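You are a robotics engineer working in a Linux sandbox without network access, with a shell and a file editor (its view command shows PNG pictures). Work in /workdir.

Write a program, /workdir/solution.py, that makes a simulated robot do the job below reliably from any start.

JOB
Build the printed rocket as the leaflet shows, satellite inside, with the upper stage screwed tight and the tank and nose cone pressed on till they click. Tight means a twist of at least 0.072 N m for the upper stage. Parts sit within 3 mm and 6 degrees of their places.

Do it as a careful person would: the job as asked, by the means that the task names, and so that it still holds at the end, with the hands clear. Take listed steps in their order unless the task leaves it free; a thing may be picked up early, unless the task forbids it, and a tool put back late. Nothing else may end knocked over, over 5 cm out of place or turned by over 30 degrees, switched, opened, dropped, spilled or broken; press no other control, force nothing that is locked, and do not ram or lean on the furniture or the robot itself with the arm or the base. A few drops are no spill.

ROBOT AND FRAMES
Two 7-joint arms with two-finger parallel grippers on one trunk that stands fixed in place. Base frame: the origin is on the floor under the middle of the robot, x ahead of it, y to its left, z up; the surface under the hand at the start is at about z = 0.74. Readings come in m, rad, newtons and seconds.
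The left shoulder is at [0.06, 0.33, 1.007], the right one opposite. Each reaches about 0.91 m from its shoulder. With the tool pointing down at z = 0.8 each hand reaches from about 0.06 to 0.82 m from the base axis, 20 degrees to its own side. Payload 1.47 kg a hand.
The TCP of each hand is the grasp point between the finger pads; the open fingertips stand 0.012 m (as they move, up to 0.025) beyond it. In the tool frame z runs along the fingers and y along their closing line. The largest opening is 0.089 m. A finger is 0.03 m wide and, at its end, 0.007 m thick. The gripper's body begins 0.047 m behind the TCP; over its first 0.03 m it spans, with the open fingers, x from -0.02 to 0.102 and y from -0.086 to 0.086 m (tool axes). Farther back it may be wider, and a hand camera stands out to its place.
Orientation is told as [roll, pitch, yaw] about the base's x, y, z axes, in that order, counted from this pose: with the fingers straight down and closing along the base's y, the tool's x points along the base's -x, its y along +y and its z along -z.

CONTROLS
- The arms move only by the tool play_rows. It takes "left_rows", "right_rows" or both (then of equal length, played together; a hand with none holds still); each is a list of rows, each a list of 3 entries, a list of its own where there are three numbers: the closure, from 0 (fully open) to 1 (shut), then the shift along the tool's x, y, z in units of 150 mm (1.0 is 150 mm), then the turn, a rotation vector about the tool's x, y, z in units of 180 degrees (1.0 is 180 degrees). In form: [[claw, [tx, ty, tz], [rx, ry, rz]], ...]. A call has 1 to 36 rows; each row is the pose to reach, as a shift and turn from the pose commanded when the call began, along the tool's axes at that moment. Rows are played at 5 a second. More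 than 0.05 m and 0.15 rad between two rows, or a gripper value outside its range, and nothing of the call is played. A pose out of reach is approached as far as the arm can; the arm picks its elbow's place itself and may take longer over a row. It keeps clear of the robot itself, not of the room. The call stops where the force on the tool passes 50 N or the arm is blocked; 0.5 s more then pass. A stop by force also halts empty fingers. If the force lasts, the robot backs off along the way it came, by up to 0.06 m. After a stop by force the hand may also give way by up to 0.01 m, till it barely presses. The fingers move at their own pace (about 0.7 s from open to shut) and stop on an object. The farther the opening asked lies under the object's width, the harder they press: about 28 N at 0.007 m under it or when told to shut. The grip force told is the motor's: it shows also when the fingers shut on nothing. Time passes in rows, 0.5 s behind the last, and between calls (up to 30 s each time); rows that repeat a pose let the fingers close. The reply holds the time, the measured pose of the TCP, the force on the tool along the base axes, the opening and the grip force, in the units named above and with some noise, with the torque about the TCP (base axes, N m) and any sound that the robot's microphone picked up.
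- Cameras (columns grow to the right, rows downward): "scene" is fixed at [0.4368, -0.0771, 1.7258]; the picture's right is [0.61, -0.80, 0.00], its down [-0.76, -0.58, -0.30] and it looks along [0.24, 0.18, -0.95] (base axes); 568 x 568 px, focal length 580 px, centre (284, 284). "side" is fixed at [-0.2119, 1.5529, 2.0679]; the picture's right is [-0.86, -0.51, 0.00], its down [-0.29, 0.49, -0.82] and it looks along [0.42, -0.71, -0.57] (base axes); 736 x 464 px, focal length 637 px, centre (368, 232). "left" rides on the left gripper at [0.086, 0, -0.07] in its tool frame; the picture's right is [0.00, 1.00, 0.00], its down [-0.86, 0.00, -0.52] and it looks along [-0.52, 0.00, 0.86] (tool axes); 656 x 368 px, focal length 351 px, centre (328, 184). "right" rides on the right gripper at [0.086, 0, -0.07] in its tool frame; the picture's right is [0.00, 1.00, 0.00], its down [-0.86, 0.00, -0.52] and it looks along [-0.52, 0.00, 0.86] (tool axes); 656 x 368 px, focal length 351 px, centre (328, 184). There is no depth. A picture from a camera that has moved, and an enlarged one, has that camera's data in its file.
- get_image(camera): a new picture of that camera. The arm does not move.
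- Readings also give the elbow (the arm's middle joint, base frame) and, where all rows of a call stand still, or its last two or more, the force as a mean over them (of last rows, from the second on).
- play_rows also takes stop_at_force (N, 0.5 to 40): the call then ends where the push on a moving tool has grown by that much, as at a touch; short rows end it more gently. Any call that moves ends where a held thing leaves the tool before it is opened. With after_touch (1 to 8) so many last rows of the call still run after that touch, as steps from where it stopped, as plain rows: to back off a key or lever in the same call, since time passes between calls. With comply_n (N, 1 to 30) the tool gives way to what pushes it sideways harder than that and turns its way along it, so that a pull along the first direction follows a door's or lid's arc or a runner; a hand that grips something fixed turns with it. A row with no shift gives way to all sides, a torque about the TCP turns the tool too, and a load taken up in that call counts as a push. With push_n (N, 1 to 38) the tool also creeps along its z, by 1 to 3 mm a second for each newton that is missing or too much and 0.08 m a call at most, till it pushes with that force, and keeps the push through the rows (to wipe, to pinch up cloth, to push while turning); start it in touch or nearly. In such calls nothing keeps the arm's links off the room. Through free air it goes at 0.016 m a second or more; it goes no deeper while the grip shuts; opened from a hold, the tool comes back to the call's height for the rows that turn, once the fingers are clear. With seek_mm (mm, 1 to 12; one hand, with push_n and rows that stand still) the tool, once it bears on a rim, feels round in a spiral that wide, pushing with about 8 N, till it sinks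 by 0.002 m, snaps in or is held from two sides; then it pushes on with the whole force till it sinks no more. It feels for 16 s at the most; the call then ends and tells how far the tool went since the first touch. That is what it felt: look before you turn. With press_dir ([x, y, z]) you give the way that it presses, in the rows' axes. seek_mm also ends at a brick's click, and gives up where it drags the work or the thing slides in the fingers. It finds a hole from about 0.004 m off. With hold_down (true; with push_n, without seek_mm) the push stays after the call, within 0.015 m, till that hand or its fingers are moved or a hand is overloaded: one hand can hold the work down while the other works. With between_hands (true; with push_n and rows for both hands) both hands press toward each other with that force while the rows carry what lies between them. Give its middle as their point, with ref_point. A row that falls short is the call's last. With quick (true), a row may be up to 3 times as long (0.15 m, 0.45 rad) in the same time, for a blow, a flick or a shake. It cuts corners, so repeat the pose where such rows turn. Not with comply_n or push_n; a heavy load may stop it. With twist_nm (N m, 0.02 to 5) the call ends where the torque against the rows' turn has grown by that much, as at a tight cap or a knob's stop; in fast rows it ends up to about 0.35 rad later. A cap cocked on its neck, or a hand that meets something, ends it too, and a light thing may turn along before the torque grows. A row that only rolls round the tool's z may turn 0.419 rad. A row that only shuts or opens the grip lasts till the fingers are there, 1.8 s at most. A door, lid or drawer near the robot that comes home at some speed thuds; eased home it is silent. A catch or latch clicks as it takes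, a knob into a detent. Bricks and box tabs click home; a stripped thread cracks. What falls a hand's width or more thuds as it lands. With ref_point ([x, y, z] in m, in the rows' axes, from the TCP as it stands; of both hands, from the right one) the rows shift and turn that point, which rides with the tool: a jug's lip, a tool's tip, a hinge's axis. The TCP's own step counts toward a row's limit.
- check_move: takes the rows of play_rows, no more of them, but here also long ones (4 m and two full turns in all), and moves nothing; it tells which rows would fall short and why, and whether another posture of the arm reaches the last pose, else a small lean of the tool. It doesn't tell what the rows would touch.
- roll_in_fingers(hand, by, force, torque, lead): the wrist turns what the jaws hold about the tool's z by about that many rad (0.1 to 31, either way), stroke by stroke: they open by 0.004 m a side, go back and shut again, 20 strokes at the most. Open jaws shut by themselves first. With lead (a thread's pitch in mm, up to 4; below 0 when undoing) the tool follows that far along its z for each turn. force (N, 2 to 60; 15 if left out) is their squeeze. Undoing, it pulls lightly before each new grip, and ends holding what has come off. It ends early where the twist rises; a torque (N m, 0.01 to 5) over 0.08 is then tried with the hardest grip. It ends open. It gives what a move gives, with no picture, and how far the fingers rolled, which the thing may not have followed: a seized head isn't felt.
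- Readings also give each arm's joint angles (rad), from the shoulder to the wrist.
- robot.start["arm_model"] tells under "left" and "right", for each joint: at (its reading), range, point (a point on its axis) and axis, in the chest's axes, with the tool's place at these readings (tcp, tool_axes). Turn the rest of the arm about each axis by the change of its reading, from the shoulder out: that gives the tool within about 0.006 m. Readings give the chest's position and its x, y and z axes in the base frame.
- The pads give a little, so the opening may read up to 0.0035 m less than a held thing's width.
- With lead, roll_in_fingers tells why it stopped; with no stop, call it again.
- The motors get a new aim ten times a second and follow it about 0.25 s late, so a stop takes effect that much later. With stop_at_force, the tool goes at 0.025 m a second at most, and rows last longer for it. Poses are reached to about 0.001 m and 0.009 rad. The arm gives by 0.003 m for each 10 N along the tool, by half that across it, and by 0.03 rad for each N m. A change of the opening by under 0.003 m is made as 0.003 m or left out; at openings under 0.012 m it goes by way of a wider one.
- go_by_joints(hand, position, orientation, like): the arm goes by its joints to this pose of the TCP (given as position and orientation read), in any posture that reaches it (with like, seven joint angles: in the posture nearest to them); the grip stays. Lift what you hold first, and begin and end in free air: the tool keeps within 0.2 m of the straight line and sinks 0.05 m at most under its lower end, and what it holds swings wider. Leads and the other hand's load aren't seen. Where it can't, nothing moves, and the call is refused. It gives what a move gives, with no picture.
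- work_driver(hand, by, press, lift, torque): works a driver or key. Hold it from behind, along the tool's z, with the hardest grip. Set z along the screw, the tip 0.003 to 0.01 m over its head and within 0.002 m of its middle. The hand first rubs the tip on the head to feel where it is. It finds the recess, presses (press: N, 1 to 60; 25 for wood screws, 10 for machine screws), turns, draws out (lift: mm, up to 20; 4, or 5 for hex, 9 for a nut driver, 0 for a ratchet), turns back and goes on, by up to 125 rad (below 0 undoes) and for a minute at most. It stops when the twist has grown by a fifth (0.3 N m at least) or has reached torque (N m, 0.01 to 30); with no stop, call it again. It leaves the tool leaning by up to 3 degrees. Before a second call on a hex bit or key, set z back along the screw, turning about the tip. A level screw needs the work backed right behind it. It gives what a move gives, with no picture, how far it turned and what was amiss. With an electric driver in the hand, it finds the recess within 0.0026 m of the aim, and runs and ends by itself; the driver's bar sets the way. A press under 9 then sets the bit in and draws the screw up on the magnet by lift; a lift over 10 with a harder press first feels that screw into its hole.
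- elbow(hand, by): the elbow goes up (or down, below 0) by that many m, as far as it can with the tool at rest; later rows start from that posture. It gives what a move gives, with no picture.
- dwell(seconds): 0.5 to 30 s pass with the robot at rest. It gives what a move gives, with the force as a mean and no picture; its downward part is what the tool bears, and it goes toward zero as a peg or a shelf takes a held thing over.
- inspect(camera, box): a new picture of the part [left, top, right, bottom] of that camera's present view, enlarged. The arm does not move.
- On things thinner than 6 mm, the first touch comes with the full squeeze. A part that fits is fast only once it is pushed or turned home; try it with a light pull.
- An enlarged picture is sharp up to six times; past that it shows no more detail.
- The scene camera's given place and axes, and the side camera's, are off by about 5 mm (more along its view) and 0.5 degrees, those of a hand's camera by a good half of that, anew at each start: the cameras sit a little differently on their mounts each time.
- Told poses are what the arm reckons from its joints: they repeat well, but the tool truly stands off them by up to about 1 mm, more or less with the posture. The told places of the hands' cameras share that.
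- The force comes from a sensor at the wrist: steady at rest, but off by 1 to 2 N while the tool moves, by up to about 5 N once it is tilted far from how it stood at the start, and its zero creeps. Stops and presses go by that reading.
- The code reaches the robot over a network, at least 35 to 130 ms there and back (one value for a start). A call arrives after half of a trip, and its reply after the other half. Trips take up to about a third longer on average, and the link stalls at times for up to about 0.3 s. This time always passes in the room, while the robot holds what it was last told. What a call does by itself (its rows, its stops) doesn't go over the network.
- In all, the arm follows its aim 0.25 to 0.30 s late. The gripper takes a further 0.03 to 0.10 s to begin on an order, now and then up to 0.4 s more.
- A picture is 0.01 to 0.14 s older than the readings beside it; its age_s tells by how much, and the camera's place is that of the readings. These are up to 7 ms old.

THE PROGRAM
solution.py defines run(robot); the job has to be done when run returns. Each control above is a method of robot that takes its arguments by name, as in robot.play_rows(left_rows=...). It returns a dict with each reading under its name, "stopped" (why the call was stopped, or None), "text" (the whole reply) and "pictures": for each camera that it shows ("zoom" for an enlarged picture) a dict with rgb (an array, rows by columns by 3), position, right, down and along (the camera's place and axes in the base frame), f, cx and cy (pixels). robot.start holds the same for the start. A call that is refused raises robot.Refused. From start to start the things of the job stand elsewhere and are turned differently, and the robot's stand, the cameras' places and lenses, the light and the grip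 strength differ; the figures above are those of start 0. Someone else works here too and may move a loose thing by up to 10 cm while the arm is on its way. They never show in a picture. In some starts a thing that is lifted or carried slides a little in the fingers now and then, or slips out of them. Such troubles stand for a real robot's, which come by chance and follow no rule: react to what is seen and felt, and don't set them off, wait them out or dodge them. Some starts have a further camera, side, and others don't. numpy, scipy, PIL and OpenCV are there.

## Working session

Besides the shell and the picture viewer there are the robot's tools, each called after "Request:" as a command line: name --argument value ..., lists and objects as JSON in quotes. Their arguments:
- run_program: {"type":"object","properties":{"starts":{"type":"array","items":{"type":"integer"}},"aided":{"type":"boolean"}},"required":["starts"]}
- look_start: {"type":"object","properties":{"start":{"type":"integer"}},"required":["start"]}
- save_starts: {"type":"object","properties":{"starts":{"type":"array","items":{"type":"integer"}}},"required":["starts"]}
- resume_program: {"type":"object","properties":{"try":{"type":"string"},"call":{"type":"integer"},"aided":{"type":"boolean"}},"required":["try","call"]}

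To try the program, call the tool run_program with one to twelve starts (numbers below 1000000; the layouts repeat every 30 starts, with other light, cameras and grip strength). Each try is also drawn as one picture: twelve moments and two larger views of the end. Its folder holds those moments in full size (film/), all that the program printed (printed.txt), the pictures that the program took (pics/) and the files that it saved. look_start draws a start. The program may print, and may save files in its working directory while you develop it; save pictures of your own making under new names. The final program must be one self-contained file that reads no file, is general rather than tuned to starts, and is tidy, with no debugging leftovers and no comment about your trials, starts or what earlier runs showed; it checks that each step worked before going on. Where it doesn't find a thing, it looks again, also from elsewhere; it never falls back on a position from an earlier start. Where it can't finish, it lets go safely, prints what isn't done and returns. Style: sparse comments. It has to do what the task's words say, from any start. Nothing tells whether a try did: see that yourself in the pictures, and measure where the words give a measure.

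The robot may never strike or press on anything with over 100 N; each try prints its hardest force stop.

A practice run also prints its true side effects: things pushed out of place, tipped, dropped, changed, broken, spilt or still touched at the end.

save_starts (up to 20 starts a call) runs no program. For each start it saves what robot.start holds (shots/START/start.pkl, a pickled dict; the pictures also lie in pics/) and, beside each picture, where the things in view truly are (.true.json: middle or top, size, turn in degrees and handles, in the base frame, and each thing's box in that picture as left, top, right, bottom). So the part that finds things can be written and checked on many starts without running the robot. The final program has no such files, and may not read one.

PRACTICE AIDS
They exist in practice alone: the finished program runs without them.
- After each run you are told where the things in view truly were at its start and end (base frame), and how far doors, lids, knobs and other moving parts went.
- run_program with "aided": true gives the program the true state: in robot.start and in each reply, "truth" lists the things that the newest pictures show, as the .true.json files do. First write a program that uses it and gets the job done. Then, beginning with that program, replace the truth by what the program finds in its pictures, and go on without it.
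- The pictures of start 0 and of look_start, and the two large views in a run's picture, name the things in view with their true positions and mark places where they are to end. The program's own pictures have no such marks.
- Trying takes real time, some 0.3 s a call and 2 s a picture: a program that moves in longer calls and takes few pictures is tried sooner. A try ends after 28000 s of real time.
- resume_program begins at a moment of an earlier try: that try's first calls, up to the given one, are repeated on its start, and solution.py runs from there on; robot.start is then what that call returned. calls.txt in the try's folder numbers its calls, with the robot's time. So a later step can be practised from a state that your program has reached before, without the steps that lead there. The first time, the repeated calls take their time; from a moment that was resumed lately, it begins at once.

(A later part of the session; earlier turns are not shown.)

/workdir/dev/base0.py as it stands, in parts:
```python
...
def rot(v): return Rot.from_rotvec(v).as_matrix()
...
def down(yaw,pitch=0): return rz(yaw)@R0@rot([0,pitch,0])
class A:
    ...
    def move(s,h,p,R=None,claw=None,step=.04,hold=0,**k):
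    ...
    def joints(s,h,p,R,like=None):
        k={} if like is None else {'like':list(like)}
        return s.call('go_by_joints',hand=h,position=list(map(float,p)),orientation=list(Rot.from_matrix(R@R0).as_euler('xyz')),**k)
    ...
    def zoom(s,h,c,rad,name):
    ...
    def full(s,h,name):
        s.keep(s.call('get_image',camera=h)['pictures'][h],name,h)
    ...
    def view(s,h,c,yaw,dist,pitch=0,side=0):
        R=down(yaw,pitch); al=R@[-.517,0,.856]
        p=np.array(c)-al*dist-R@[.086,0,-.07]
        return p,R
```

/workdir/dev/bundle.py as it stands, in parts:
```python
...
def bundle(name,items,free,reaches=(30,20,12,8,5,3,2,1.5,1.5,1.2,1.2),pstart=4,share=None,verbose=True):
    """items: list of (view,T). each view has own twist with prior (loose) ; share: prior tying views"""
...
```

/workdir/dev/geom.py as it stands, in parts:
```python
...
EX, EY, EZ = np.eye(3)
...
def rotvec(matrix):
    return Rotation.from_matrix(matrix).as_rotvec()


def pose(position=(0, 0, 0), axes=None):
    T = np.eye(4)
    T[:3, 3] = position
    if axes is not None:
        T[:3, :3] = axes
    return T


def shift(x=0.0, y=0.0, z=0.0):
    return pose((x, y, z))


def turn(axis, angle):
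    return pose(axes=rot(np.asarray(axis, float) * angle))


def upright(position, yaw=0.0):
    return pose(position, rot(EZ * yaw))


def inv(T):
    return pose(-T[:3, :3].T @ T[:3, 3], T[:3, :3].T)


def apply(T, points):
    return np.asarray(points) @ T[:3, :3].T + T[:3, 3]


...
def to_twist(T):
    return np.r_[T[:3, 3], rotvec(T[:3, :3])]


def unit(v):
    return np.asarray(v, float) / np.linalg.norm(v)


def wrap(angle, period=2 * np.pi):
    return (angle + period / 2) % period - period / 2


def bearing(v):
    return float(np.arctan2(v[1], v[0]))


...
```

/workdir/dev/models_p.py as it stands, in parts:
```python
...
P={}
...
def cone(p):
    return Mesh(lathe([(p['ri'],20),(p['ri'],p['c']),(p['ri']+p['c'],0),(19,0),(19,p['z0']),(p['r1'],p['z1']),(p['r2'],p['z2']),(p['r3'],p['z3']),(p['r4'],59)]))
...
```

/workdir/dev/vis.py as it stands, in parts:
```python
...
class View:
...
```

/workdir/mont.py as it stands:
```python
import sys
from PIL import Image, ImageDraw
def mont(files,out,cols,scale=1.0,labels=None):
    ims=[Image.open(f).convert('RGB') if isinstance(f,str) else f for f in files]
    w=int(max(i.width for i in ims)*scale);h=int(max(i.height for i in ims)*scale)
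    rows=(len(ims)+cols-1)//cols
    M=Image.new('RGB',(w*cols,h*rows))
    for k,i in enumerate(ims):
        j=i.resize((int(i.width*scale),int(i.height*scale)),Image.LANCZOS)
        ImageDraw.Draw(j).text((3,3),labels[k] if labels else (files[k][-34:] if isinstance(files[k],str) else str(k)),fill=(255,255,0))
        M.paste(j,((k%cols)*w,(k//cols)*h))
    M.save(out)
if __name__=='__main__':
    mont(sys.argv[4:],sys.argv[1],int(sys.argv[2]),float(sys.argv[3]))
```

View /workdir/v/a.png

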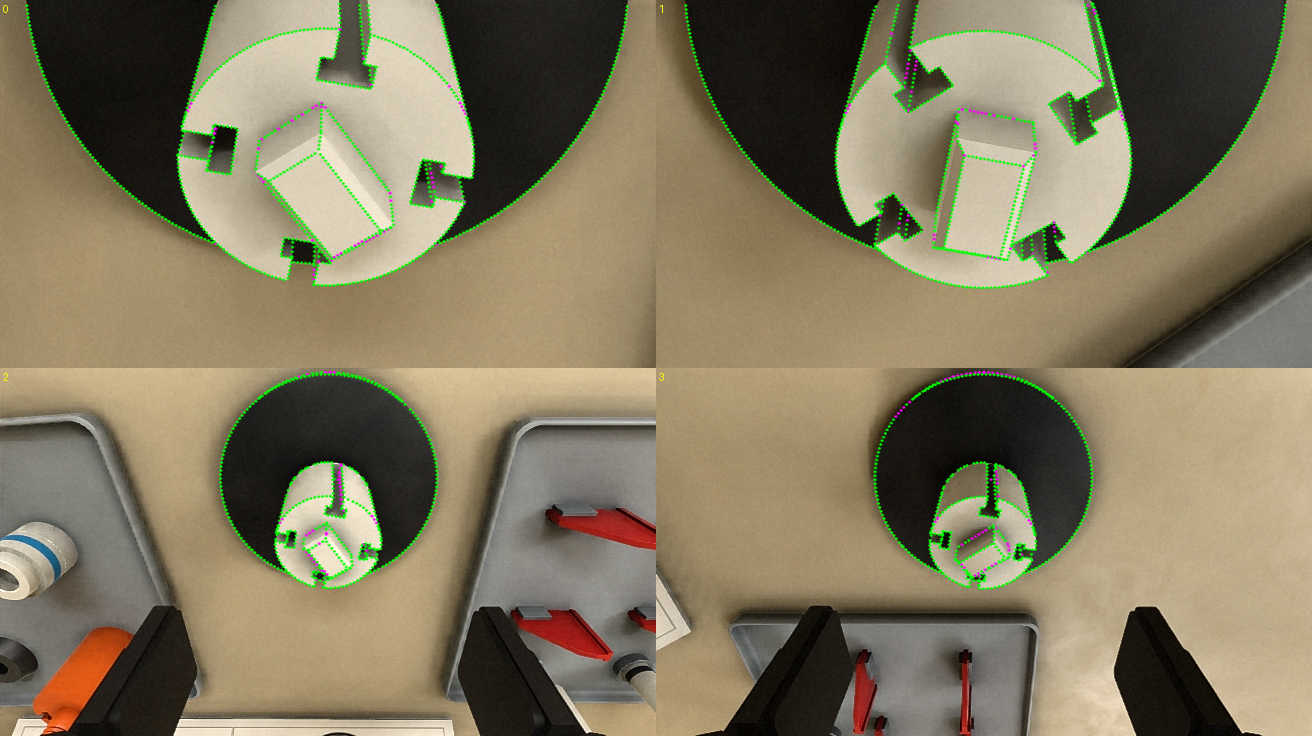

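```bash
cd /workdir/dev; cat > b2.py <<'E'
from bundle import *
sys.path.insert(0,'/workdir'); from mont import mont
S=pickle.load(open('/workdir/runs/004_start0/shots.pkl','rb'))
S2=pickle.load(open('/workdir/runs/006_start0/shots.pkl','rb'))
R0=np.diag([-1.,1,-1])
def fixl(p):
    v=View(p); 
    if p['cam']=='left': v.T[:3,3]+=p['tool'][1]@np.array([-.0025,-.0008,.0005])
    return v
def tool(y): return pose([.45,0,1.0],rot(EZ*y)@R0)
RE=(25,20,15,12,10,8,6,5,4,3,2,2,1.5,1.5,1.2,1.2,1,1)
T=upright([.613,.226+.0235,.744],-np.pi/2)
G=inv(pose([.613,.314,.791],rot(EZ*4.712)@R0))@upright([.613,.3395,.744],-np.pi/2)
items=[(fixl(S[f'fin{i}']),T) for i in range(6)]+[(View(S2[k]),tool(y)@G) for k,y in [('finside0',2.27),('finside1',2.27),('finside2',.82)]]
ims,Ts=bundle('fin',items,[k for k in MP.P['fin'] if k not in('H',)],reaches=RE,pstart=3)
out=[ims[i] for i in (1,5,6,7)]
T=upright([.755,.23,.744],0)
G=inv(pose([.753,.32,.82],R0))@upright([.755,.32,.744],0)
items=[(fixl(S[f'boost{i}']),T) for i in range(3)]+[(View(S2[f'bside{i}']),tool(y)@G) for i,y in enumerate([.85,1.57,2.4])]+[(fixl(S2['heldboost']),pose(*S2['heldboost']['tool'])@G)]
ims,Ts=bundle('booster',items,list(MP.P['booster']),reaches=RE,pstart=3)
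out+=[ims[i] for i in (1,2,3,4,5)]
mont(out,'/workdir/v/a.png',3)
out=[]
for n,c,yaw in [('tank',[.738,-.114,.744],-81),('collar',[.748,-.209,.744],0),('upper',[.64,-.13,.744],0),('sat',[.596,-.172,.744],0),('cone',None,95)]:
    T=upright(c,np.radians(yaw)) if c else upright([.621,-.255,.763],np.radians(95))@turn(EY,-np.pi/2)@shift(z=-.0295)
    ims,Ts=bundle(n,[(View(S[f'{n}{i}']),T) for i in range(2)],list(MP.P[n]),reaches=RE,pstart=3)
    out+=ims[1:] if n!='cone' else ims
mont(out,'/workdir/v/b.png',3)
E
time python3 b2.py
```

```text
fin x2=10.27(0.03) L=47.52(0.14) ht=14.88(0.11) xm=19.16(0.17) hm=41.23(0.14) t=3.33(0.02) head=4.02(0.02) neck=2.06(0.01) c0=0.74(0.06) c1=0.92(0.08) c2=1.24(0.05) ch=2.97(0.09)
   0.9 [612.58 250.11 743.79] [  0.41   0.11 -89.7 ]
   0.77 [612.18 249.81 741.65] [ 5.800e-01 -3.000e-02 -9.067e+01]
   0.66 [612.21 252.33 740.78] [ -0.55   0.39 -90.32]
   0.75 [614.09 249.59 744.43] [-9.000e-02 -5.000e-02 -8.999e+01]
   0.79 [615.07 251.41 741.58] [  0.22   0.44 -89.85]
   0.72 [614.31 249.82 741.5 ] [ -0.44   0.16 -89.44]
   0.84 [467.63 -20.77 953.02] [  0.13   0.71 129.69]
   0.84 [472.68 -15.6  952.8 ] [ -0.18   0.53 136.72]
   0.79 [432.06 -21.4  954.13] [-0.17 -0.32 47.15]
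booster b=19.67(0.03) t=3.23(0.03) head=4.04(0.01) neck=2.07(0.02) c0=0.88(0.07) c1=0.75(0.22) c2=1.26(0.10) ch=3.14(0.18) r0=35.97(0.07) r1=74.98(0.06) b0=10.29(0.04) b1=15.77(0.04) z1=68.09(0.11) r2=7.03(0.08) z2=75.93(0.14) r3=2.02(0.03)
   0.74 [754.87 229.49 744.38] [ 0.19 -0.02  0.04]
   0.79 [755.42 229.54 744.56] [0.03 0.07 0.05]
   0.73 [755.55 229.35 743.98] [-0.18  0.15  0.2 ]
   0.65 [4.5005e+02 4.6000e-01 9.2543e+02] [5.000e-02 4.000e-02 4.914e+01]
   0.71 [449.98  -1.39 926.82] [-0.16 -0.15 90.28]
   0.64 [447.    -1.2  925.36] [-2.0000e-02  3.4000e-01  1.3939e+02]
   0.73 [752.53 320.03 830.44] [ 0.97 -0.13  0.56]
tank floor=15.05(0.04) lip=18.95(0.04) head=4.33(0.04) neck=2.37(0.03) z0=16.30(0.21) z1=60.00(0.06) r=8.01(0.02) z2=81.05(0.14) r2=6.39(0.03)
   0.78 [ 735.29 -115.15  746.12] [ 1.400e-01  4.000e-02 -8.093e+01]
   0.78 [ 735.97 -112.67  746.11] [ 1.70e-01  1.00e-02 -8.09e+01]
collar ri=8.77(0.04) z0=0.06(0.09) r1=18.65(0.02) rc=9.19(0.02) zc=8.31(0.92)
   0.82 [ 746.1  -210.34  745.78] [ 0.12  0.01 -0.54]
   0.82 [ 746.53 -208.5   745.79] [-0.03  0.01  0.44]
upper b0=17.87(0.05) b1=24.39(0.05) z1=31.90(0.04) r1=15.36(0.02) z2=35.61(0.32) r2=14.60(0.01) rc=9.20(0.02) ri=8.36(0.04) zc=38.80(0.10) zb=28.58(0.14)
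   0.78 [ 637.34 -130.78  746.32] [ 0.05 -0.32 -1.36]
   0.77 [ 637.77 -128.79  746.12] [-0.09 -0.28 -0.69]
sat b0=9.06(0.07) b1=16.44(0.10) z1=18.82(0.10) r2=5.00(1.00) z2=22.50(1.00)
   0.66 [ 592.87 -172.75  747.82] [ 0.06  0.   -0.47]
   0.67 [ 593.01 -170.48  747.33] [ 0.2  -0.05 -1.91]
cone ri=15.94(0.05) c=0.80(0.03) z0=26.18(0.40) r1=17.27(0.14) z1=35.86(0.44) r2=13.54(0.20) z2=45.06(0.36) r3=6.78(0.21) z3=54.76(0.22) r4=0.85(0.22)
   0.69 [ 616.65 -227.08  763.43] [ 10.24 -88.88  84.66]
   0.7 [ 616.09 -225.27  764.32] [ 36.33 -89.27  58.8 ]
real	0m8.614s
user	0m11.655s
sys	0m0.303s
```

View /workdir/v/a.png

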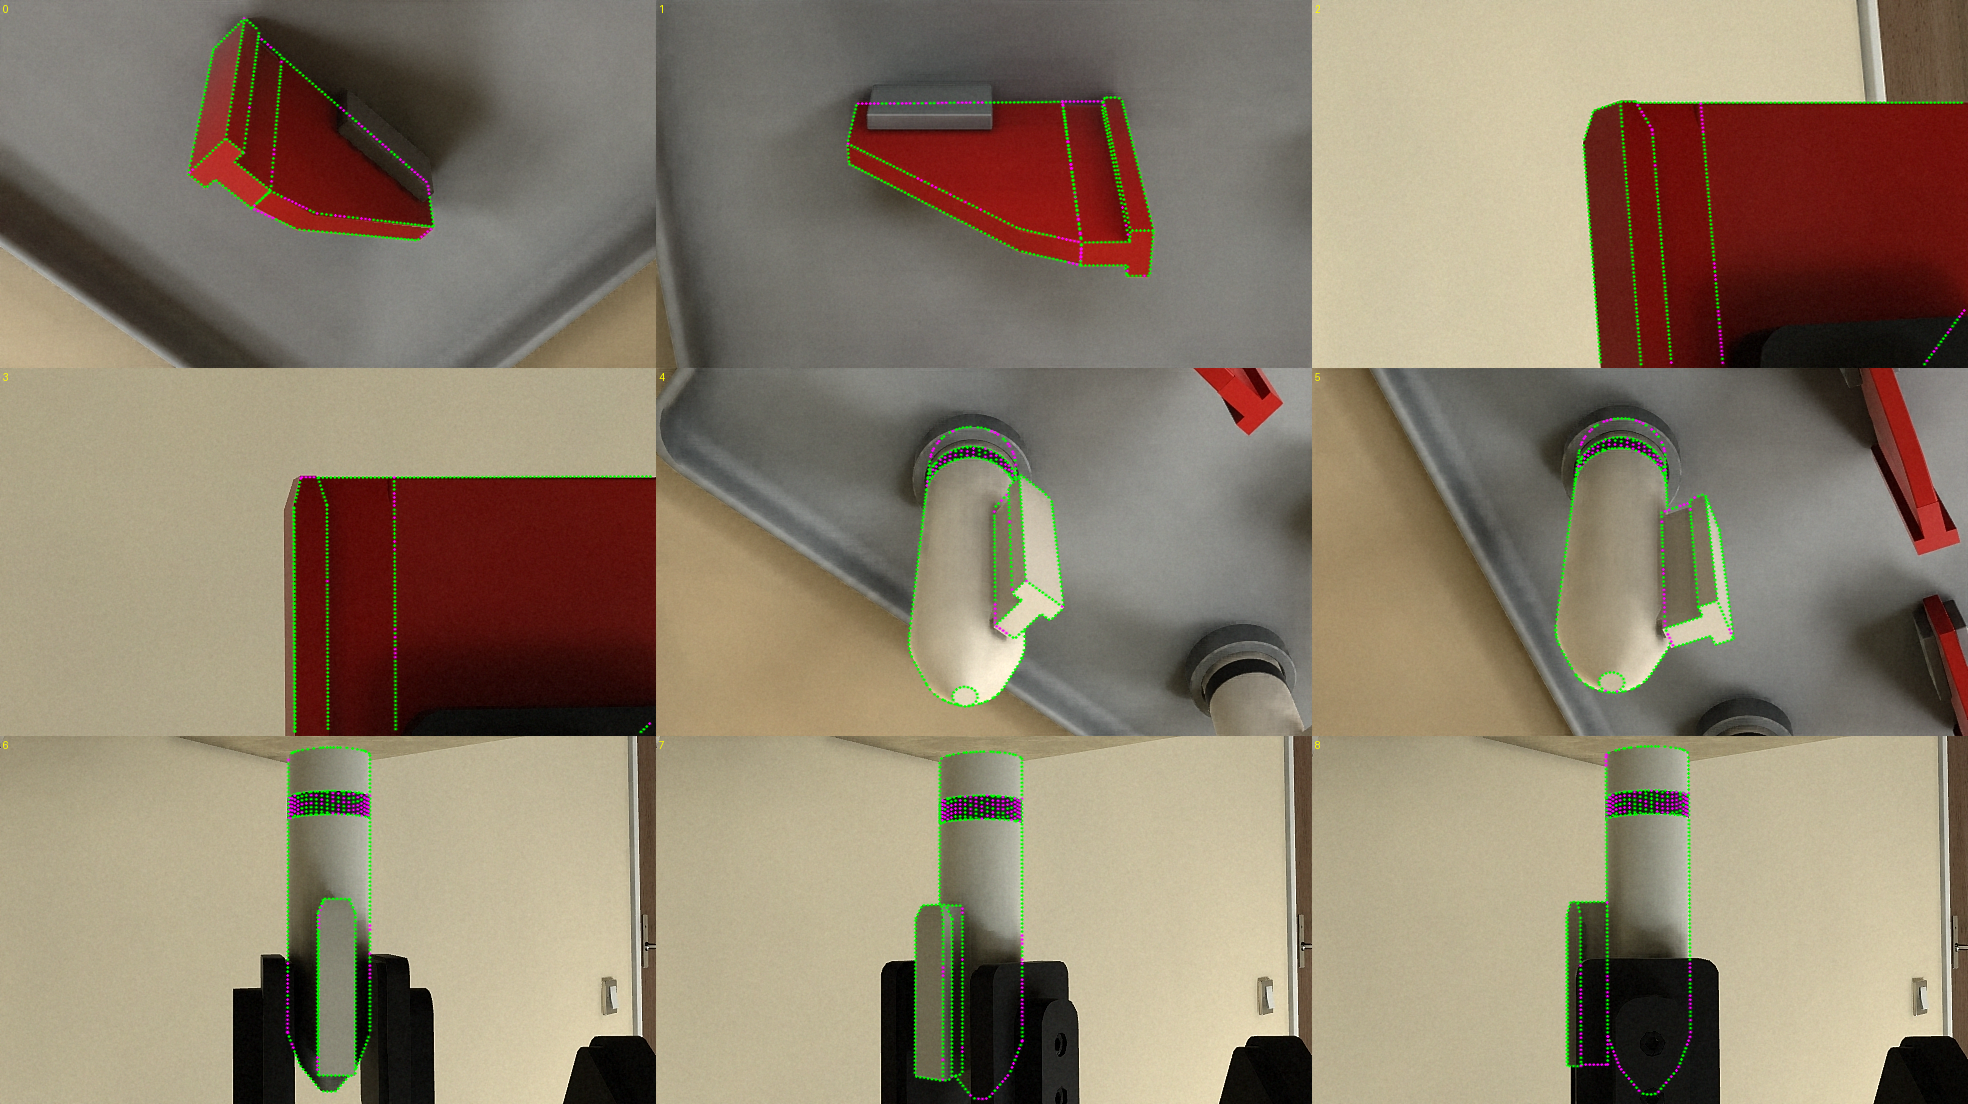

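View /workdir/v/b.png

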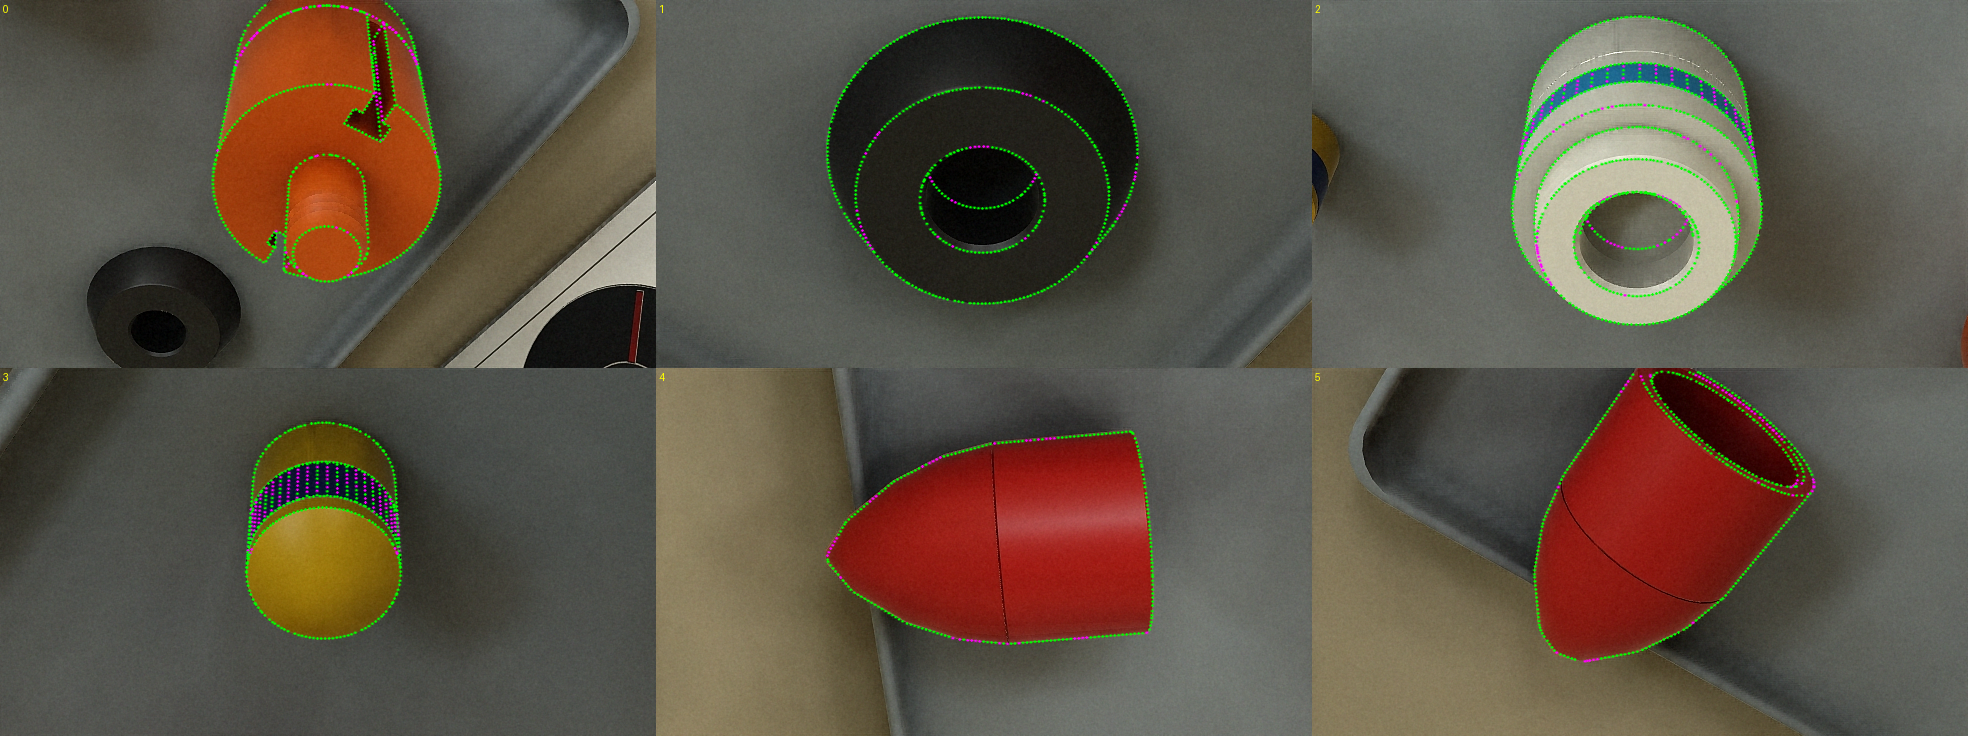

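```bash
cd /workdir
cat > dev/e4.py <<'E'
def look_at(c,d,dist,up=(0,0,-1)):
    al=np.array(d,float); al/=np.linalg.norm(al)
    dn=np.array(up,float); dn-=al*(dn@al); dn/=np.linalg.norm(dn)
    C=np.array([np.cross(dn,al),dn,al]).T
    R=C@np.array([[0,1,0],[-.856,0,-.517],[-.517,0,.856]])
    R=Rot.from_matrix(R).as_matrix()
    return np.array(c)-al*dist-R@[.086,0,-.07],R
def run(robot):
    np.set_printoptions(precision=3,suppress=True,linewidth=200)
    a=A(robot)
    def J(h,p,R,like):
        t=a.last['time']
        try: r=a.joints(h,p,R,like)
        except robot.Refused as e: print('refused',e); return
        print(h,p,r[h+'_position'],r[h+'_joint angles'],round(r['time']-t,1),round(a.dt,1),r['stopped'],r['text'].split('\n')[-1][:200])
    J('left',[.4,.3,1.0],down(.5),[0,0,0,2,0,1,-2.5])
    c=[.672,-.291,.768]
    for i,(y,q7) in enumerate([(.33-.6,-2.5),(-1.24,-1.5),(.33-3.14,0)]):
        p,R=a.view('right',c,y,.22); J('right',p,R,[0,.5,0,1.3,0,1,q7]); a.zoom('right',c,.05,f'tank{i}')
    c=[.634,-.389,.762]
    for i,(y,q7) in enumerate([(-3.0,0),(-1.5,-1.5)]):
        p,R=a.view('right',c,y,.2); J('right',p,R,[0,.5,0,1.3,0,1,q7]); a.zoom('right',c,.035,f'cone{i}')
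    c=[.655,-.097,.78]
    p,R=look_at(c,[1,.5,-.6],.3); J('right',p,R,[0,0,0,2,0,0,0]); a.zoom('right',c,.055,'stand')
    a.zoom('right',[.586,-.319,.764],.03,'upper')
    c=[.4,.1,1.05]
    p,R=look_at(c,[0,1,0],.4); J('right',p,R,[0,0,0,2,0,0,0])
    for i,(y,claw,q7) in enumerate([(0,0,-2.3),(1.57,0,-.8),(1.57,.45,-.8),(4.71,.9,2.3)]):
        J('left',[.4,.1,1.0],down(y),[0.6,0,0,2,0,1,q7])
        a.move('left',a.pose('left')[0],claw=claw)
        a.zoom('right',[.4,.1,1.07],.11,f'grip{i}')
        a.shots[f'grip{i}']['other']=(a.pose('left'),a.last['left_width'])
        a.full('left',f'own{i}')
E
cat dev/base0.py dev/e4.py > solution.py
```

```text
(no output)
```

Request:
run_program --starts '[1]'

```text
start 1: the program crashed; ended at 17 s after 14 calls; force stops 0; side effects: none; picture: runs/007_start1/film.png
truly, at the start (base frame, m): rocket stand middle [0.655, -0.097, 0.783], turned -131.0 degrees; rocket fin middle [0.563, 0.167, 0.766], turned -90.0 degrees; rocket fin middle [0.647, 0.167, 0.766], turned -90.0 degrees; rocket fin middle [0.563, 0.077, 0.766], turned -90.0 degrees; rocket fin middle [0.647, 0.077, 0.766], turned -90.0 degrees; rocket booster middle [0.7, 0.17, 0.785], turned 0.0 degrees; rocket booster middle [0.7, 0.08, 0.785], turned 0.0 degrees; rocket collar middle [0.691, -0.363, 0.75], turned -90.0 degrees; model satellite middle [0.541, -0.315, 0.756], turned -90.0 degrees; fuel tank middle [0.672, -0.291, 0.768], turned 19.0 degrees; upper stage middle [0.586, -0.319, 0.764], turned 1.0 degrees; nose cone middle [0.634, -0.389, 0.762], turned 6.0 degrees; fin tray middle [0.625, 0.125, 0.748], turned -90.0 degrees; rocket section tray middle [0.625, -0.315, 0.747], turned -90.0 degrees
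truly, at the end (base frame, m): rocket stand middle [0.655, -0.097, 0.783], turned -131.0 degrees; rocket fin middle [0.563, 0.167, 0.766], turned -90.0 degrees; rocket fin middle [0.647, 0.167, 0.766], turned -90.0 degrees; rocket fin middle [0.563, 0.077, 0.766], turned -90.0 degrees; rocket fin middle [0.647, 0.077, 0.766], turned -90.0 degrees; rocket booster middle [0.7, 0.17, 0.785], turned 0.0 degrees; rocket booster middle [0.7, 0.08, 0.785], turned 0.0 degrees; rocket collar middle [0.679, -0.32, 0.75], turned -91.0 degrees; model satellite middle [0.527, -0.269, 0.756], turned -92.0 degrees; fuel tank middle [0.664, -0.263, 0.768], turned -83.0 degrees; upper stage middle [0.573, -0.276, 0.764], turned 0.0 degrees; nose cone middle [0.61, -0.31, 0.762], turned 105.0 degrees; rocket section tray middle [0.611, -0.27, 0.747], turned -92.0 degrees; rocket leaflet middle [0.872, -0.116, 0.873], turned -91.0 degrees; fin tray middle [0.625, 0.125, 0.748], turned -90.0 degrees
left [0.4, 0.3, 1.0] [0.3997, 0.2988, 0.9995] [0.265, -0.464, -0.15, 2.384, -0.068, 1.22, -2.491] 2.0 1.1 None chest axes: [[1.0, 0.0, 0.0], [0.0, 1.0, 0.0], [0.0, 0.0, 1.0]]
right [ 0.645 -0.284  0.886] [0.6451, -0.2836, 0.8864] [-0.197, 0.489, 0.337, 1.648, -0.187, 1.038, -2.674] 2.6 1.6 None chest axes: [[1.0, -0.0001, 0.0], [0.0001, 1.0, 0.0], [0.0, 0.0, 1.0]]
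right [ 0.663 -0.265  0.886] [0.6634, -0.2651, 0.887] [-0.082, 0.545, 0.239, 1.543, -0.136, 1.07, -1.712] 2.1 1.2 None chest axes: [[1.0, 0.0, 0.0], [0.0, 1.0, 0.0], [0.0, 0.0, 1.0]]
right [ 0.698 -0.282  0.886] [0.698, -0.2824, 0.8859] [-0.047, 0.665, 0.171, 1.346, -0.112, 1.141, -0.197] 2.8 1.5 None chest axes: [[1.0, 0.0, 0.0], [0.0, 1.0, 0.0], [0.0, 0.0, 1.0]]
right [ 0.651 -0.387  0.863] [0.6502, -0.3877, 0.8626] [-0.185, 0.518, 0.108, 1.646, -0.066, 0.983, -0.195] 1.4 0.8 None chest axes: [[1.0, -0.0001, 0.0], [0.0001, 1.0, 0.0001], [0.0, -0.0001, 1.0]]
right [ 0.633 -0.372  0.863] [0.6333, -0.3719, 0.8634] [-0.387, 0.48, 0.368, 1.74, -0.208, 0.956, -1.578] 2.7 1.4 None chest axes: [[1.0, 0.0, 0.0], [0.0, 1.0, 0.0], [0.0, 0.0, 1.0]]
right [ 0.485 -0.182  0.84 ] [0.568, -0.1694, 0.797] [-0.911, 1.269, 0.824, 2.436, -0.709, -0.829, -1.297] 3.1 2.1 stopped (right hand): the arm was blocked (forearm on something outside); the commanded pose is now the measured one stopped (right hand): the arm was blocked (forearm on something outside); the commanded pose is now the measured one
Traceback (most recent call last):
  File "solution.py", line 79, in run
    a.zoom('right',[.586,-.319,.764],.03,'upper')
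    ~~~~~~^^^^^^^^^^^^^^^^^^^^^^^^^^^^^^^^^^^^^^^
  File "solution.py", line 41, in zoom
    r=s.call('inspect',camera=h,box=box)
  File "solution.py", line 13, in call
    r=getattr(s.r,name)(**k)
Refused: 689 is not a number from 0 to 368
```

```bash
cd /workdir; d=$(ls -d runs/* | tail -1); echo $d; python3 mont.py v/a.png 3 1 $d/{tank0,tank1,tank2,cone0,cone1,stand,grip0,grip1,grip2}.png
```

```text
runs/007_start1Traceback (most recent call last):
  File "/workdir/mont.py", line 14, in <module>
    mont(sys.argv[4:],sys.argv[1],int(sys.argv[2]),float(sys.argv[3]))
    ~~~~^^^^^^^^^^^^^^^^^^^^^^^^^^^^^^^^^^^^^^^^^^^^^^^^^^^^^^^^^^^^^^
  File "/workdir/mont.py", line 4, in mont
    ims=[Image.open(f).convert('RGB') if isinstance(f,str) else f for f in files]
         ~~~~~~~~~~^^^
    fp = builtins.open(filename, "rb")
FileNotFoundError: [Errno 2] No such file or directory: 'runs/007_start1/grip0.png'
```

View /workdir/v/a.png

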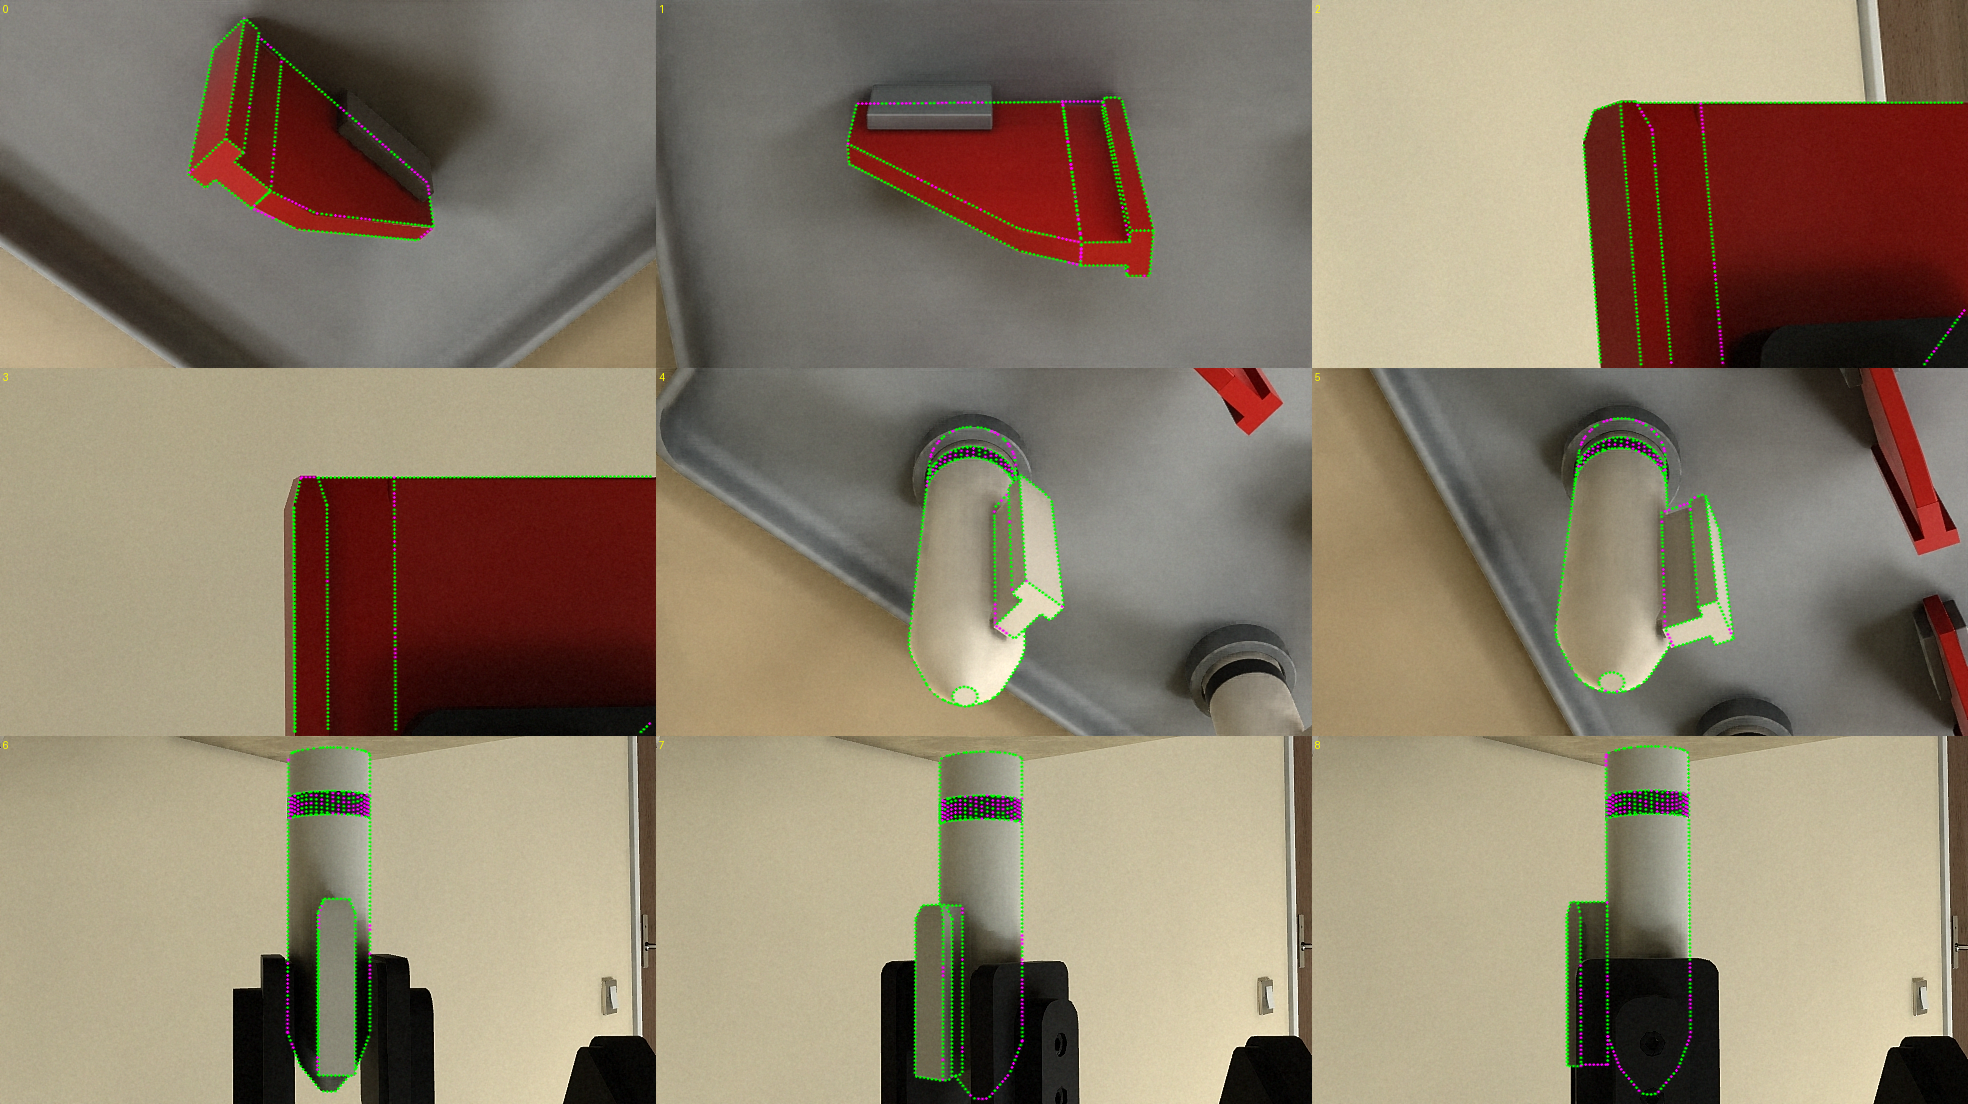

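```bash
cd /workdir
python3 - <<'E'
s=open('dev/e4.py').read()
i=s.index("    c=[.672"); j=s.index("    c=[.4,.1,1.05]")
s=s[:i]+'''    c=[.655,-.097,.78]
    p,R=look_at(c,[1,.3,-.55],.48); J('right',p,R,[0,0,0,2,0,0,0]); a.zoom('right',c,.055,'stand')
    a.zoom('right',[.586,-.319,.764],.03,'upper')
    a.zoom('right',[.691,-.363,.75],.03,'collar')
'''.replace("look_at(c,[1,.3,-.55],.48)","(np.array([.4,-.25,1.0]),down(3.3,1.2))")+s[j:].replace("1.05]","1.15]").replace(",1.0]",",1.1]").replace("1.07]","1.17]")
open('dev/e4.py','w').write(s)
E
cat dev/base0.py dev/e4.py > solution.py
```

```text
(no output)
```

Request:
run_program --starts '[1]'

```text
start 1: the program crashed; ended at 6 s after 9 calls; force stops 0; side effects: none; picture: runs/008_start1/film.png
truly, at the start (base frame, m): rocket stand middle [0.655, -0.097, 0.783], turned -131.0 degrees; rocket fin middle [0.563, 0.167, 0.766], turned -90.0 degrees; rocket fin middle [0.647, 0.167, 0.766], turned -90.0 degrees; rocket fin middle [0.563, 0.077, 0.766], turned -90.0 degrees; rocket fin middle [0.647, 0.077, 0.766], turned -90.0 degrees; rocket booster middle [0.7, 0.17, 0.785], turned 0.0 degrees; rocket booster middle [0.7, 0.08, 0.785], turned 0.0 degrees; rocket collar middle [0.691, -0.363, 0.75], turned -90.0 degrees; model satellite middle [0.541, -0.315, 0.756], turned -90.0 degrees; fuel tank middle [0.672, -0.291, 0.768], turned 19.0 degrees; upper stage middle [0.586, -0.319, 0.764], turned 1.0 degrees; nose cone middle [0.634, -0.389, 0.762], turned 6.0 degrees; fin tray middle [0.625, 0.125, 0.748], turned -90.0 degrees; rocket section tray middle [0.625, -0.315, 0.747], turned -90.0 degrees
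truly, at the end (base frame, m): rocket stand middle [0.655, -0.097, 0.783], turned -131.0 degrees; rocket fin middle [0.563, 0.167, 0.766], turned -90.0 degrees; rocket fin middle [0.647, 0.167, 0.766], turned -90.0 degrees; rocket fin middle [0.563, 0.077, 0.766], turned -90.0 degrees; rocket fin middle [0.647, 0.077, 0.766], turned -90.0 degrees; rocket booster middle [0.7, 0.17, 0.785], turned 0.0 degrees; rocket booster middle [0.7, 0.08, 0.785], turned 0.0 degrees; rocket collar middle [0.691, -0.363, 0.75], turned -90.0 degrees; model satellite middle [0.541, -0.315, 0.756], turned -90.0 degrees; fuel tank middle [0.672, -0.291, 0.768], turned 19.0 degrees; upper stage middle [0.586, -0.319, 0.764], turned 1.0 degrees; nose cone middle [0.634, -0.389, 0.762], turned 6.0 degrees; fin tray middle [0.625, 0.125, 0.748], turned -90.0 degrees; rocket section tray middle [0.625, -0.315, 0.747], turned -90.0 degrees
left [0.4, 0.3, 1.0] [0.3996, 0.2992, 0.9999] [0.264, -0.469, -0.15, 2.388, -0.068, 1.216, -2.485] 2.1 1.4 None chest axes: [[1.0, 0.0, 0.0], [0.0, 1.0, 0.0], [0.0, 0.0, 1.0]]
refused it found no way there; nothing moved
refused it found no way there; nothing moved
left [0.4, 0.1, 1.1] [0.4002, 0.1004, 1.0996] [0.915, -0.236, -0.276, 1.897, -0.066, 1.471, -2.489] 3.3 1.3 None chest axes: [[1.0, 0.0, 0.0], [0.0, 1.0, 0.0], [0.0, 0.0, 1.0]]
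Traceback (most recent call last):
  File "solution.py", line 80, in run
    a.zoom('right',[.4,.1,1.17],.11,f'grip{i}')
    ~~~~~~^^^^^^^^^^^^^^^^^^^^^^^^^^^^^^^^^^^^^
  File "solution.py", line 41, in zoom
    r=s.call('inspect',camera=h,box=box)
  File "solution.py", line 13, in call
    r=getattr(s.r,name)(**k)
Refused: 1911 is not a number from 0 to 656
```

```bash
cd /workdir; d=$(ls -d runs/* | tail -1); echo $d; python3 mont.py v/a.png 3 1 runs/007_start1/{tank0,tank1,tank2,cone0}.png $d/{stand,grip0,grip1,grip2,grip3}.png
```

```text
runs/008_start1Traceback (most recent call last):
  File "/workdir/mont.py", line 14, in <module>
    mont(sys.argv[4:],sys.argv[1],int(sys.argv[2]),float(sys.argv[3]))
    ~~~~^^^^^^^^^^^^^^^^^^^^^^^^^^^^^^^^^^^^^^^^^^^^^^^^^^^^^^^^^^^^^^
  File "/workdir/mont.py", line 4, in mont
    ims=[Image.open(f).convert('RGB') if isinstance(f,str) else f for f in files]
         ~~~~~~~~~~^^^
    fp = builtins.open(filename, "rb")
FileNotFoundError: [Errno 2] No such file or directory: 'runs/008_start1/grip0.png'
```

```bash
cd /workdir/dev; cat > kin.py <<'E'
from geom import *

# ---------------------------------------------------------------- kinematics

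DOWN = np.diag([-1.0, 1.0, -1.0])


class Chain:
    """One arm's kinematics, from the model that the robot tells."""

    def __init__(self, model, chest):
        self.at, self.limits = np.array(model['at']), np.array(model['range'])
        self.points = apply(chest, model['point'])
        self.axes = np.array([unit(a) for a in model['axis']]) @ chest[:3, :3].T
        self.tool = chest @ pose(model['tcp'], Rotation.from_matrix(np.transpose(model['tool_axes'])).as_matrix())
        self.shoulder = self.points[0]
        self.side = np.sign(self.shoulder[1])

    def forward(self, q):
        """The tool's pose, and each joint's place and axis."""
        R, t = np.eye(3), np.zeros(3)
        points, axes = np.empty((7, 3)), np.empty((7, 3))
        for i, step in enumerate(rot(self.axes * (q - self.at)[:, None])):
            points[i], axes[i] = R @ self.points[i] + t, R @ self.axes[i]
            R = R @ step
            t = points[i] - R @ self.points[i]
        return pose(t, R) @ self.tool, points, axes

    def solve(self, T, seed):
        """Joint angles for a pose, with the third joint left as in the seed; None if out of range."""
        q, free = np.array(seed, float), [0, 1, 3, 4, 5, 6]
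        for _ in range(30):
            now, points, axes = self.forward(q)
            error = np.r_[T[:3, 3] - now[:3, 3], 0.3 * rotvec(T[:3, :3] @ now[:3, :3].T)]
            if np.abs(error).max() < 2e-4:
                q = wrap(q)
                return q if self.margin(q) > 0.1 and q[3] > 0.58 else None
            J = np.c_[np.cross(axes, now[:3, 3] - points), 0.3 * axes][free].T
            step = J.T @ np.linalg.solve(J @ J.T + 1e-4 * np.eye(6), error)
            q[free] += step / max(1.0, np.abs(step).max() / 0.6)
        return None

    def margin(self, q):
        return min((q - self.limits[:, 0]).min(), (self.limits[:, 1] - q).min())

    def postures(self, T):
        """Elbow-up postures that reach a pose, the plainest first."""
        wrist = apply(T, (0, 0, -0.247)) - self.shoulder
        if not 0.15 < np.linalg.norm(wrist) < 0.73:
            return
        for swivel in (0.0, -0.6, 0.6, -1.2, 1.2):
            seed = np.array([-self.side * bearing(wrist), 0.5, swivel, 1.6, 0, 1.1, 0])
            R = self.forward(seed)[0][:3, :3]
            seed[6] = self.side * -bearing(R.T @ T[:3, 0])
            q = self.solve(T, seed)
            if q is not None:
                yield q
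E
cat > k1.py <<'E'
from kin import *
import pickle,time
np.set_printoptions(precision=2,suppress=True,linewidth=200)
d=pickle.load(open('../shots/1/start.pkl','rb'))
chest=pose(d['chest position'],np.array(d['chest axes']).T)
C={h:Chain(d['arm_model'][h],chest) for h in('left','right')}
def down(y,p=0): return rot(EZ*y)@DOWN@rot(EY*p)
if __name__=='__main__':
  print(C['left'].forward(np.array([0.915, -0.236, -0.276, 1.897, -0.066, 1.471, -2.489]))[0][:3,3]*1000, [0.4002, 0.1004, 1.0996])
  print(C['right'].forward(np.array([-0.047, 0.665, 0.171, 1.346, -0.112, 1.141, -0.197]))[0][:3,3]*1000, [0.698, -0.2824, 0.8859])
  for h in C:
    a=C[h].forward(np.array([0,.5,0,1.6,0,1.1,0.]))[0]; b=C[h].forward(np.array([0,.5,0,1.6,0,1.1,0.1]))[0]; print(h,to_twist(inv(a)@b))
  t=time.time()
  for h,p,y,pi in [('left',[.39,0,.85],0,0),('left',[.39,0,.85],4.7,0),('left',[.755,.23,.82],0,0),('left',[.755,.33,.82],0,0),('left',[.755,.134,.82],0,0),('right',[.755,-.14,.77],0,0),('right',[.45,-.1,1.1],1.57,-1.0),('right',[.45,-.1,1.1],-1.57,1.5),('right',[.45,0,1.0],0,0)]:
    print(h,p,y,pi); 
    for q in C[h].postures(pose(p,down(y,pi))): print('    ',q,C[h].forward(q)[1][[3,4],2])
  print(time.time()-t)
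E
python3 k1.py
```

```text
[ 400.17  100.56 1100.35] [0.4002, 0.1004, 1.0996]
[ 698.13 -282.36  885.9 ] [0.698, -0.2824, 0.8859]
left [ 0.   0.  -0.   0.  -0.  -0.1]
right [-0.   0.   0.  -0.  -0.   0.1]
left [0.39, 0, 0.85] 0 0
     [ 0.79  0.15  0.    2.22 -0.    0.77 -2.36] [1.29 1.1 ]
     [ 1.38  0.19 -0.6   2.22  0.15  0.78 -2.47] [1.29 1.1 ]
     [ 0.2   0.19  0.6   2.22 -0.15  0.78 -2.25] [1.29 1.1 ]
     [ 1.94  0.4  -1.2   2.2   0.5   0.86 -2.72] [1.27 1.1 ]
     [-0.36  0.4   1.2   2.19 -0.51  0.86 -1.99] [1.27 1.1 ]
left [0.39, 0, 0.85] 4.7 0
     [ 0.79  0.15  0.    2.22 -0.    0.77  2.34] [1.29 1.1 ]
     [ 1.37  0.19 -0.6   2.22  0.15  0.78  2.23] [1.29 1.1 ]
     [ 0.2   0.19  0.6   2.22 -0.15  0.78  2.45] [1.29 1.1 ]
     [ 1.94  0.4  -1.2   2.2   0.5   0.86  1.98] [1.27 1.1 ]
     [-0.37  0.4   1.2   2.2  -0.5   0.86  2.71] [1.27 1.1 ]
left [0.755, 0.23, 0.82] 0 0
     [-0.12  1.11  0.6   0.87 -0.55  1.29 -2.8 ] [1.1  1.07]
     [ 0.57  1.31 -1.2   0.83  1.13  1.48  2.94] [1.06 1.07]
     [-0.28  1.31  1.2   0.83 -1.13  1.48 -2.66] [1.06 1.07]
left [0.755, 0.33, 0.82] 0 0
     [ 0.29  1.07 -0.6   0.96  0.55  1.25  2.93] [1.11 1.07]
     [-0.29  1.07  0.6   0.96 -0.55  1.25 -2.93] [1.11 1.07]
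     [ 0.47  1.29 -1.2   0.91  1.12  1.46  2.77] [1.07 1.07]
     [-0.47  1.29  1.2   0.91 -1.12  1.46 -2.77] [1.07 1.07]
left [0.755, 0.134, 0.82] 0 0
right [0.755, -0.14, 0.77] 0 0
     [ 0.27  1.25  0.    0.63  0.    1.26 -2.87] [1.05 1.02]
     [ 0.09  1.31  0.6   0.61 -0.6   1.32 -2.72] [1.04 1.02]
right [0.45, -0.1, 1.1] 1.57 -1.0
     [ 0.1  -0.27  0.    2.22  1.06  1.29  1.3 ] [1.3  1.25]
     [ 0.81 -0.35 -0.6   2.24  0.89  1.11  1.41] [1.3  1.24]
     [-0.61 -0.34  0.6   2.2   1.2   1.47  1.23] [1.3  1.25]
right [0.45, -0.1, 1.1] -1.57 1.5
     [-0.04 -0.15  0.    2.36  1.49  1.56 -2.21] [1.3  1.16]
     [ 0.6  -0.18 -0.6   2.36  1.44  1.46 -2.2 ] [1.3  1.16]
     [-0.68 -0.18  0.6   2.36  1.54  1.66 -2.22] [1.3  1.16]
     [ 1.36 -0.56 -1.2   2.38  1.18  1.06 -2.11] [1.26 1.16]
     [-1.45 -0.56  1.2   2.37  1.78  2.07 -2.18] [1.27 1.16]
right [0.45, 0, 1.0] 0 0
     [ 0.7   0.12  0.    1.8   0.    1.22 -2.44] [1.29 1.25]
     [ 1.26  0.14 -0.6   1.8   0.08  1.22 -2.5 ] [1.29 1.25]
     [ 0.14  0.14  0.6   1.8  -0.08  1.22 -2.38] [1.29 1.25]
     [ 1.77  0.28 -1.2   1.8   0.28  1.25 -2.64] [1.28 1.25]
     [-0.37  0.28  1.2   1.8  -0.28  1.25 -2.24] [1.28 1.25]
0.11323070526123047
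```

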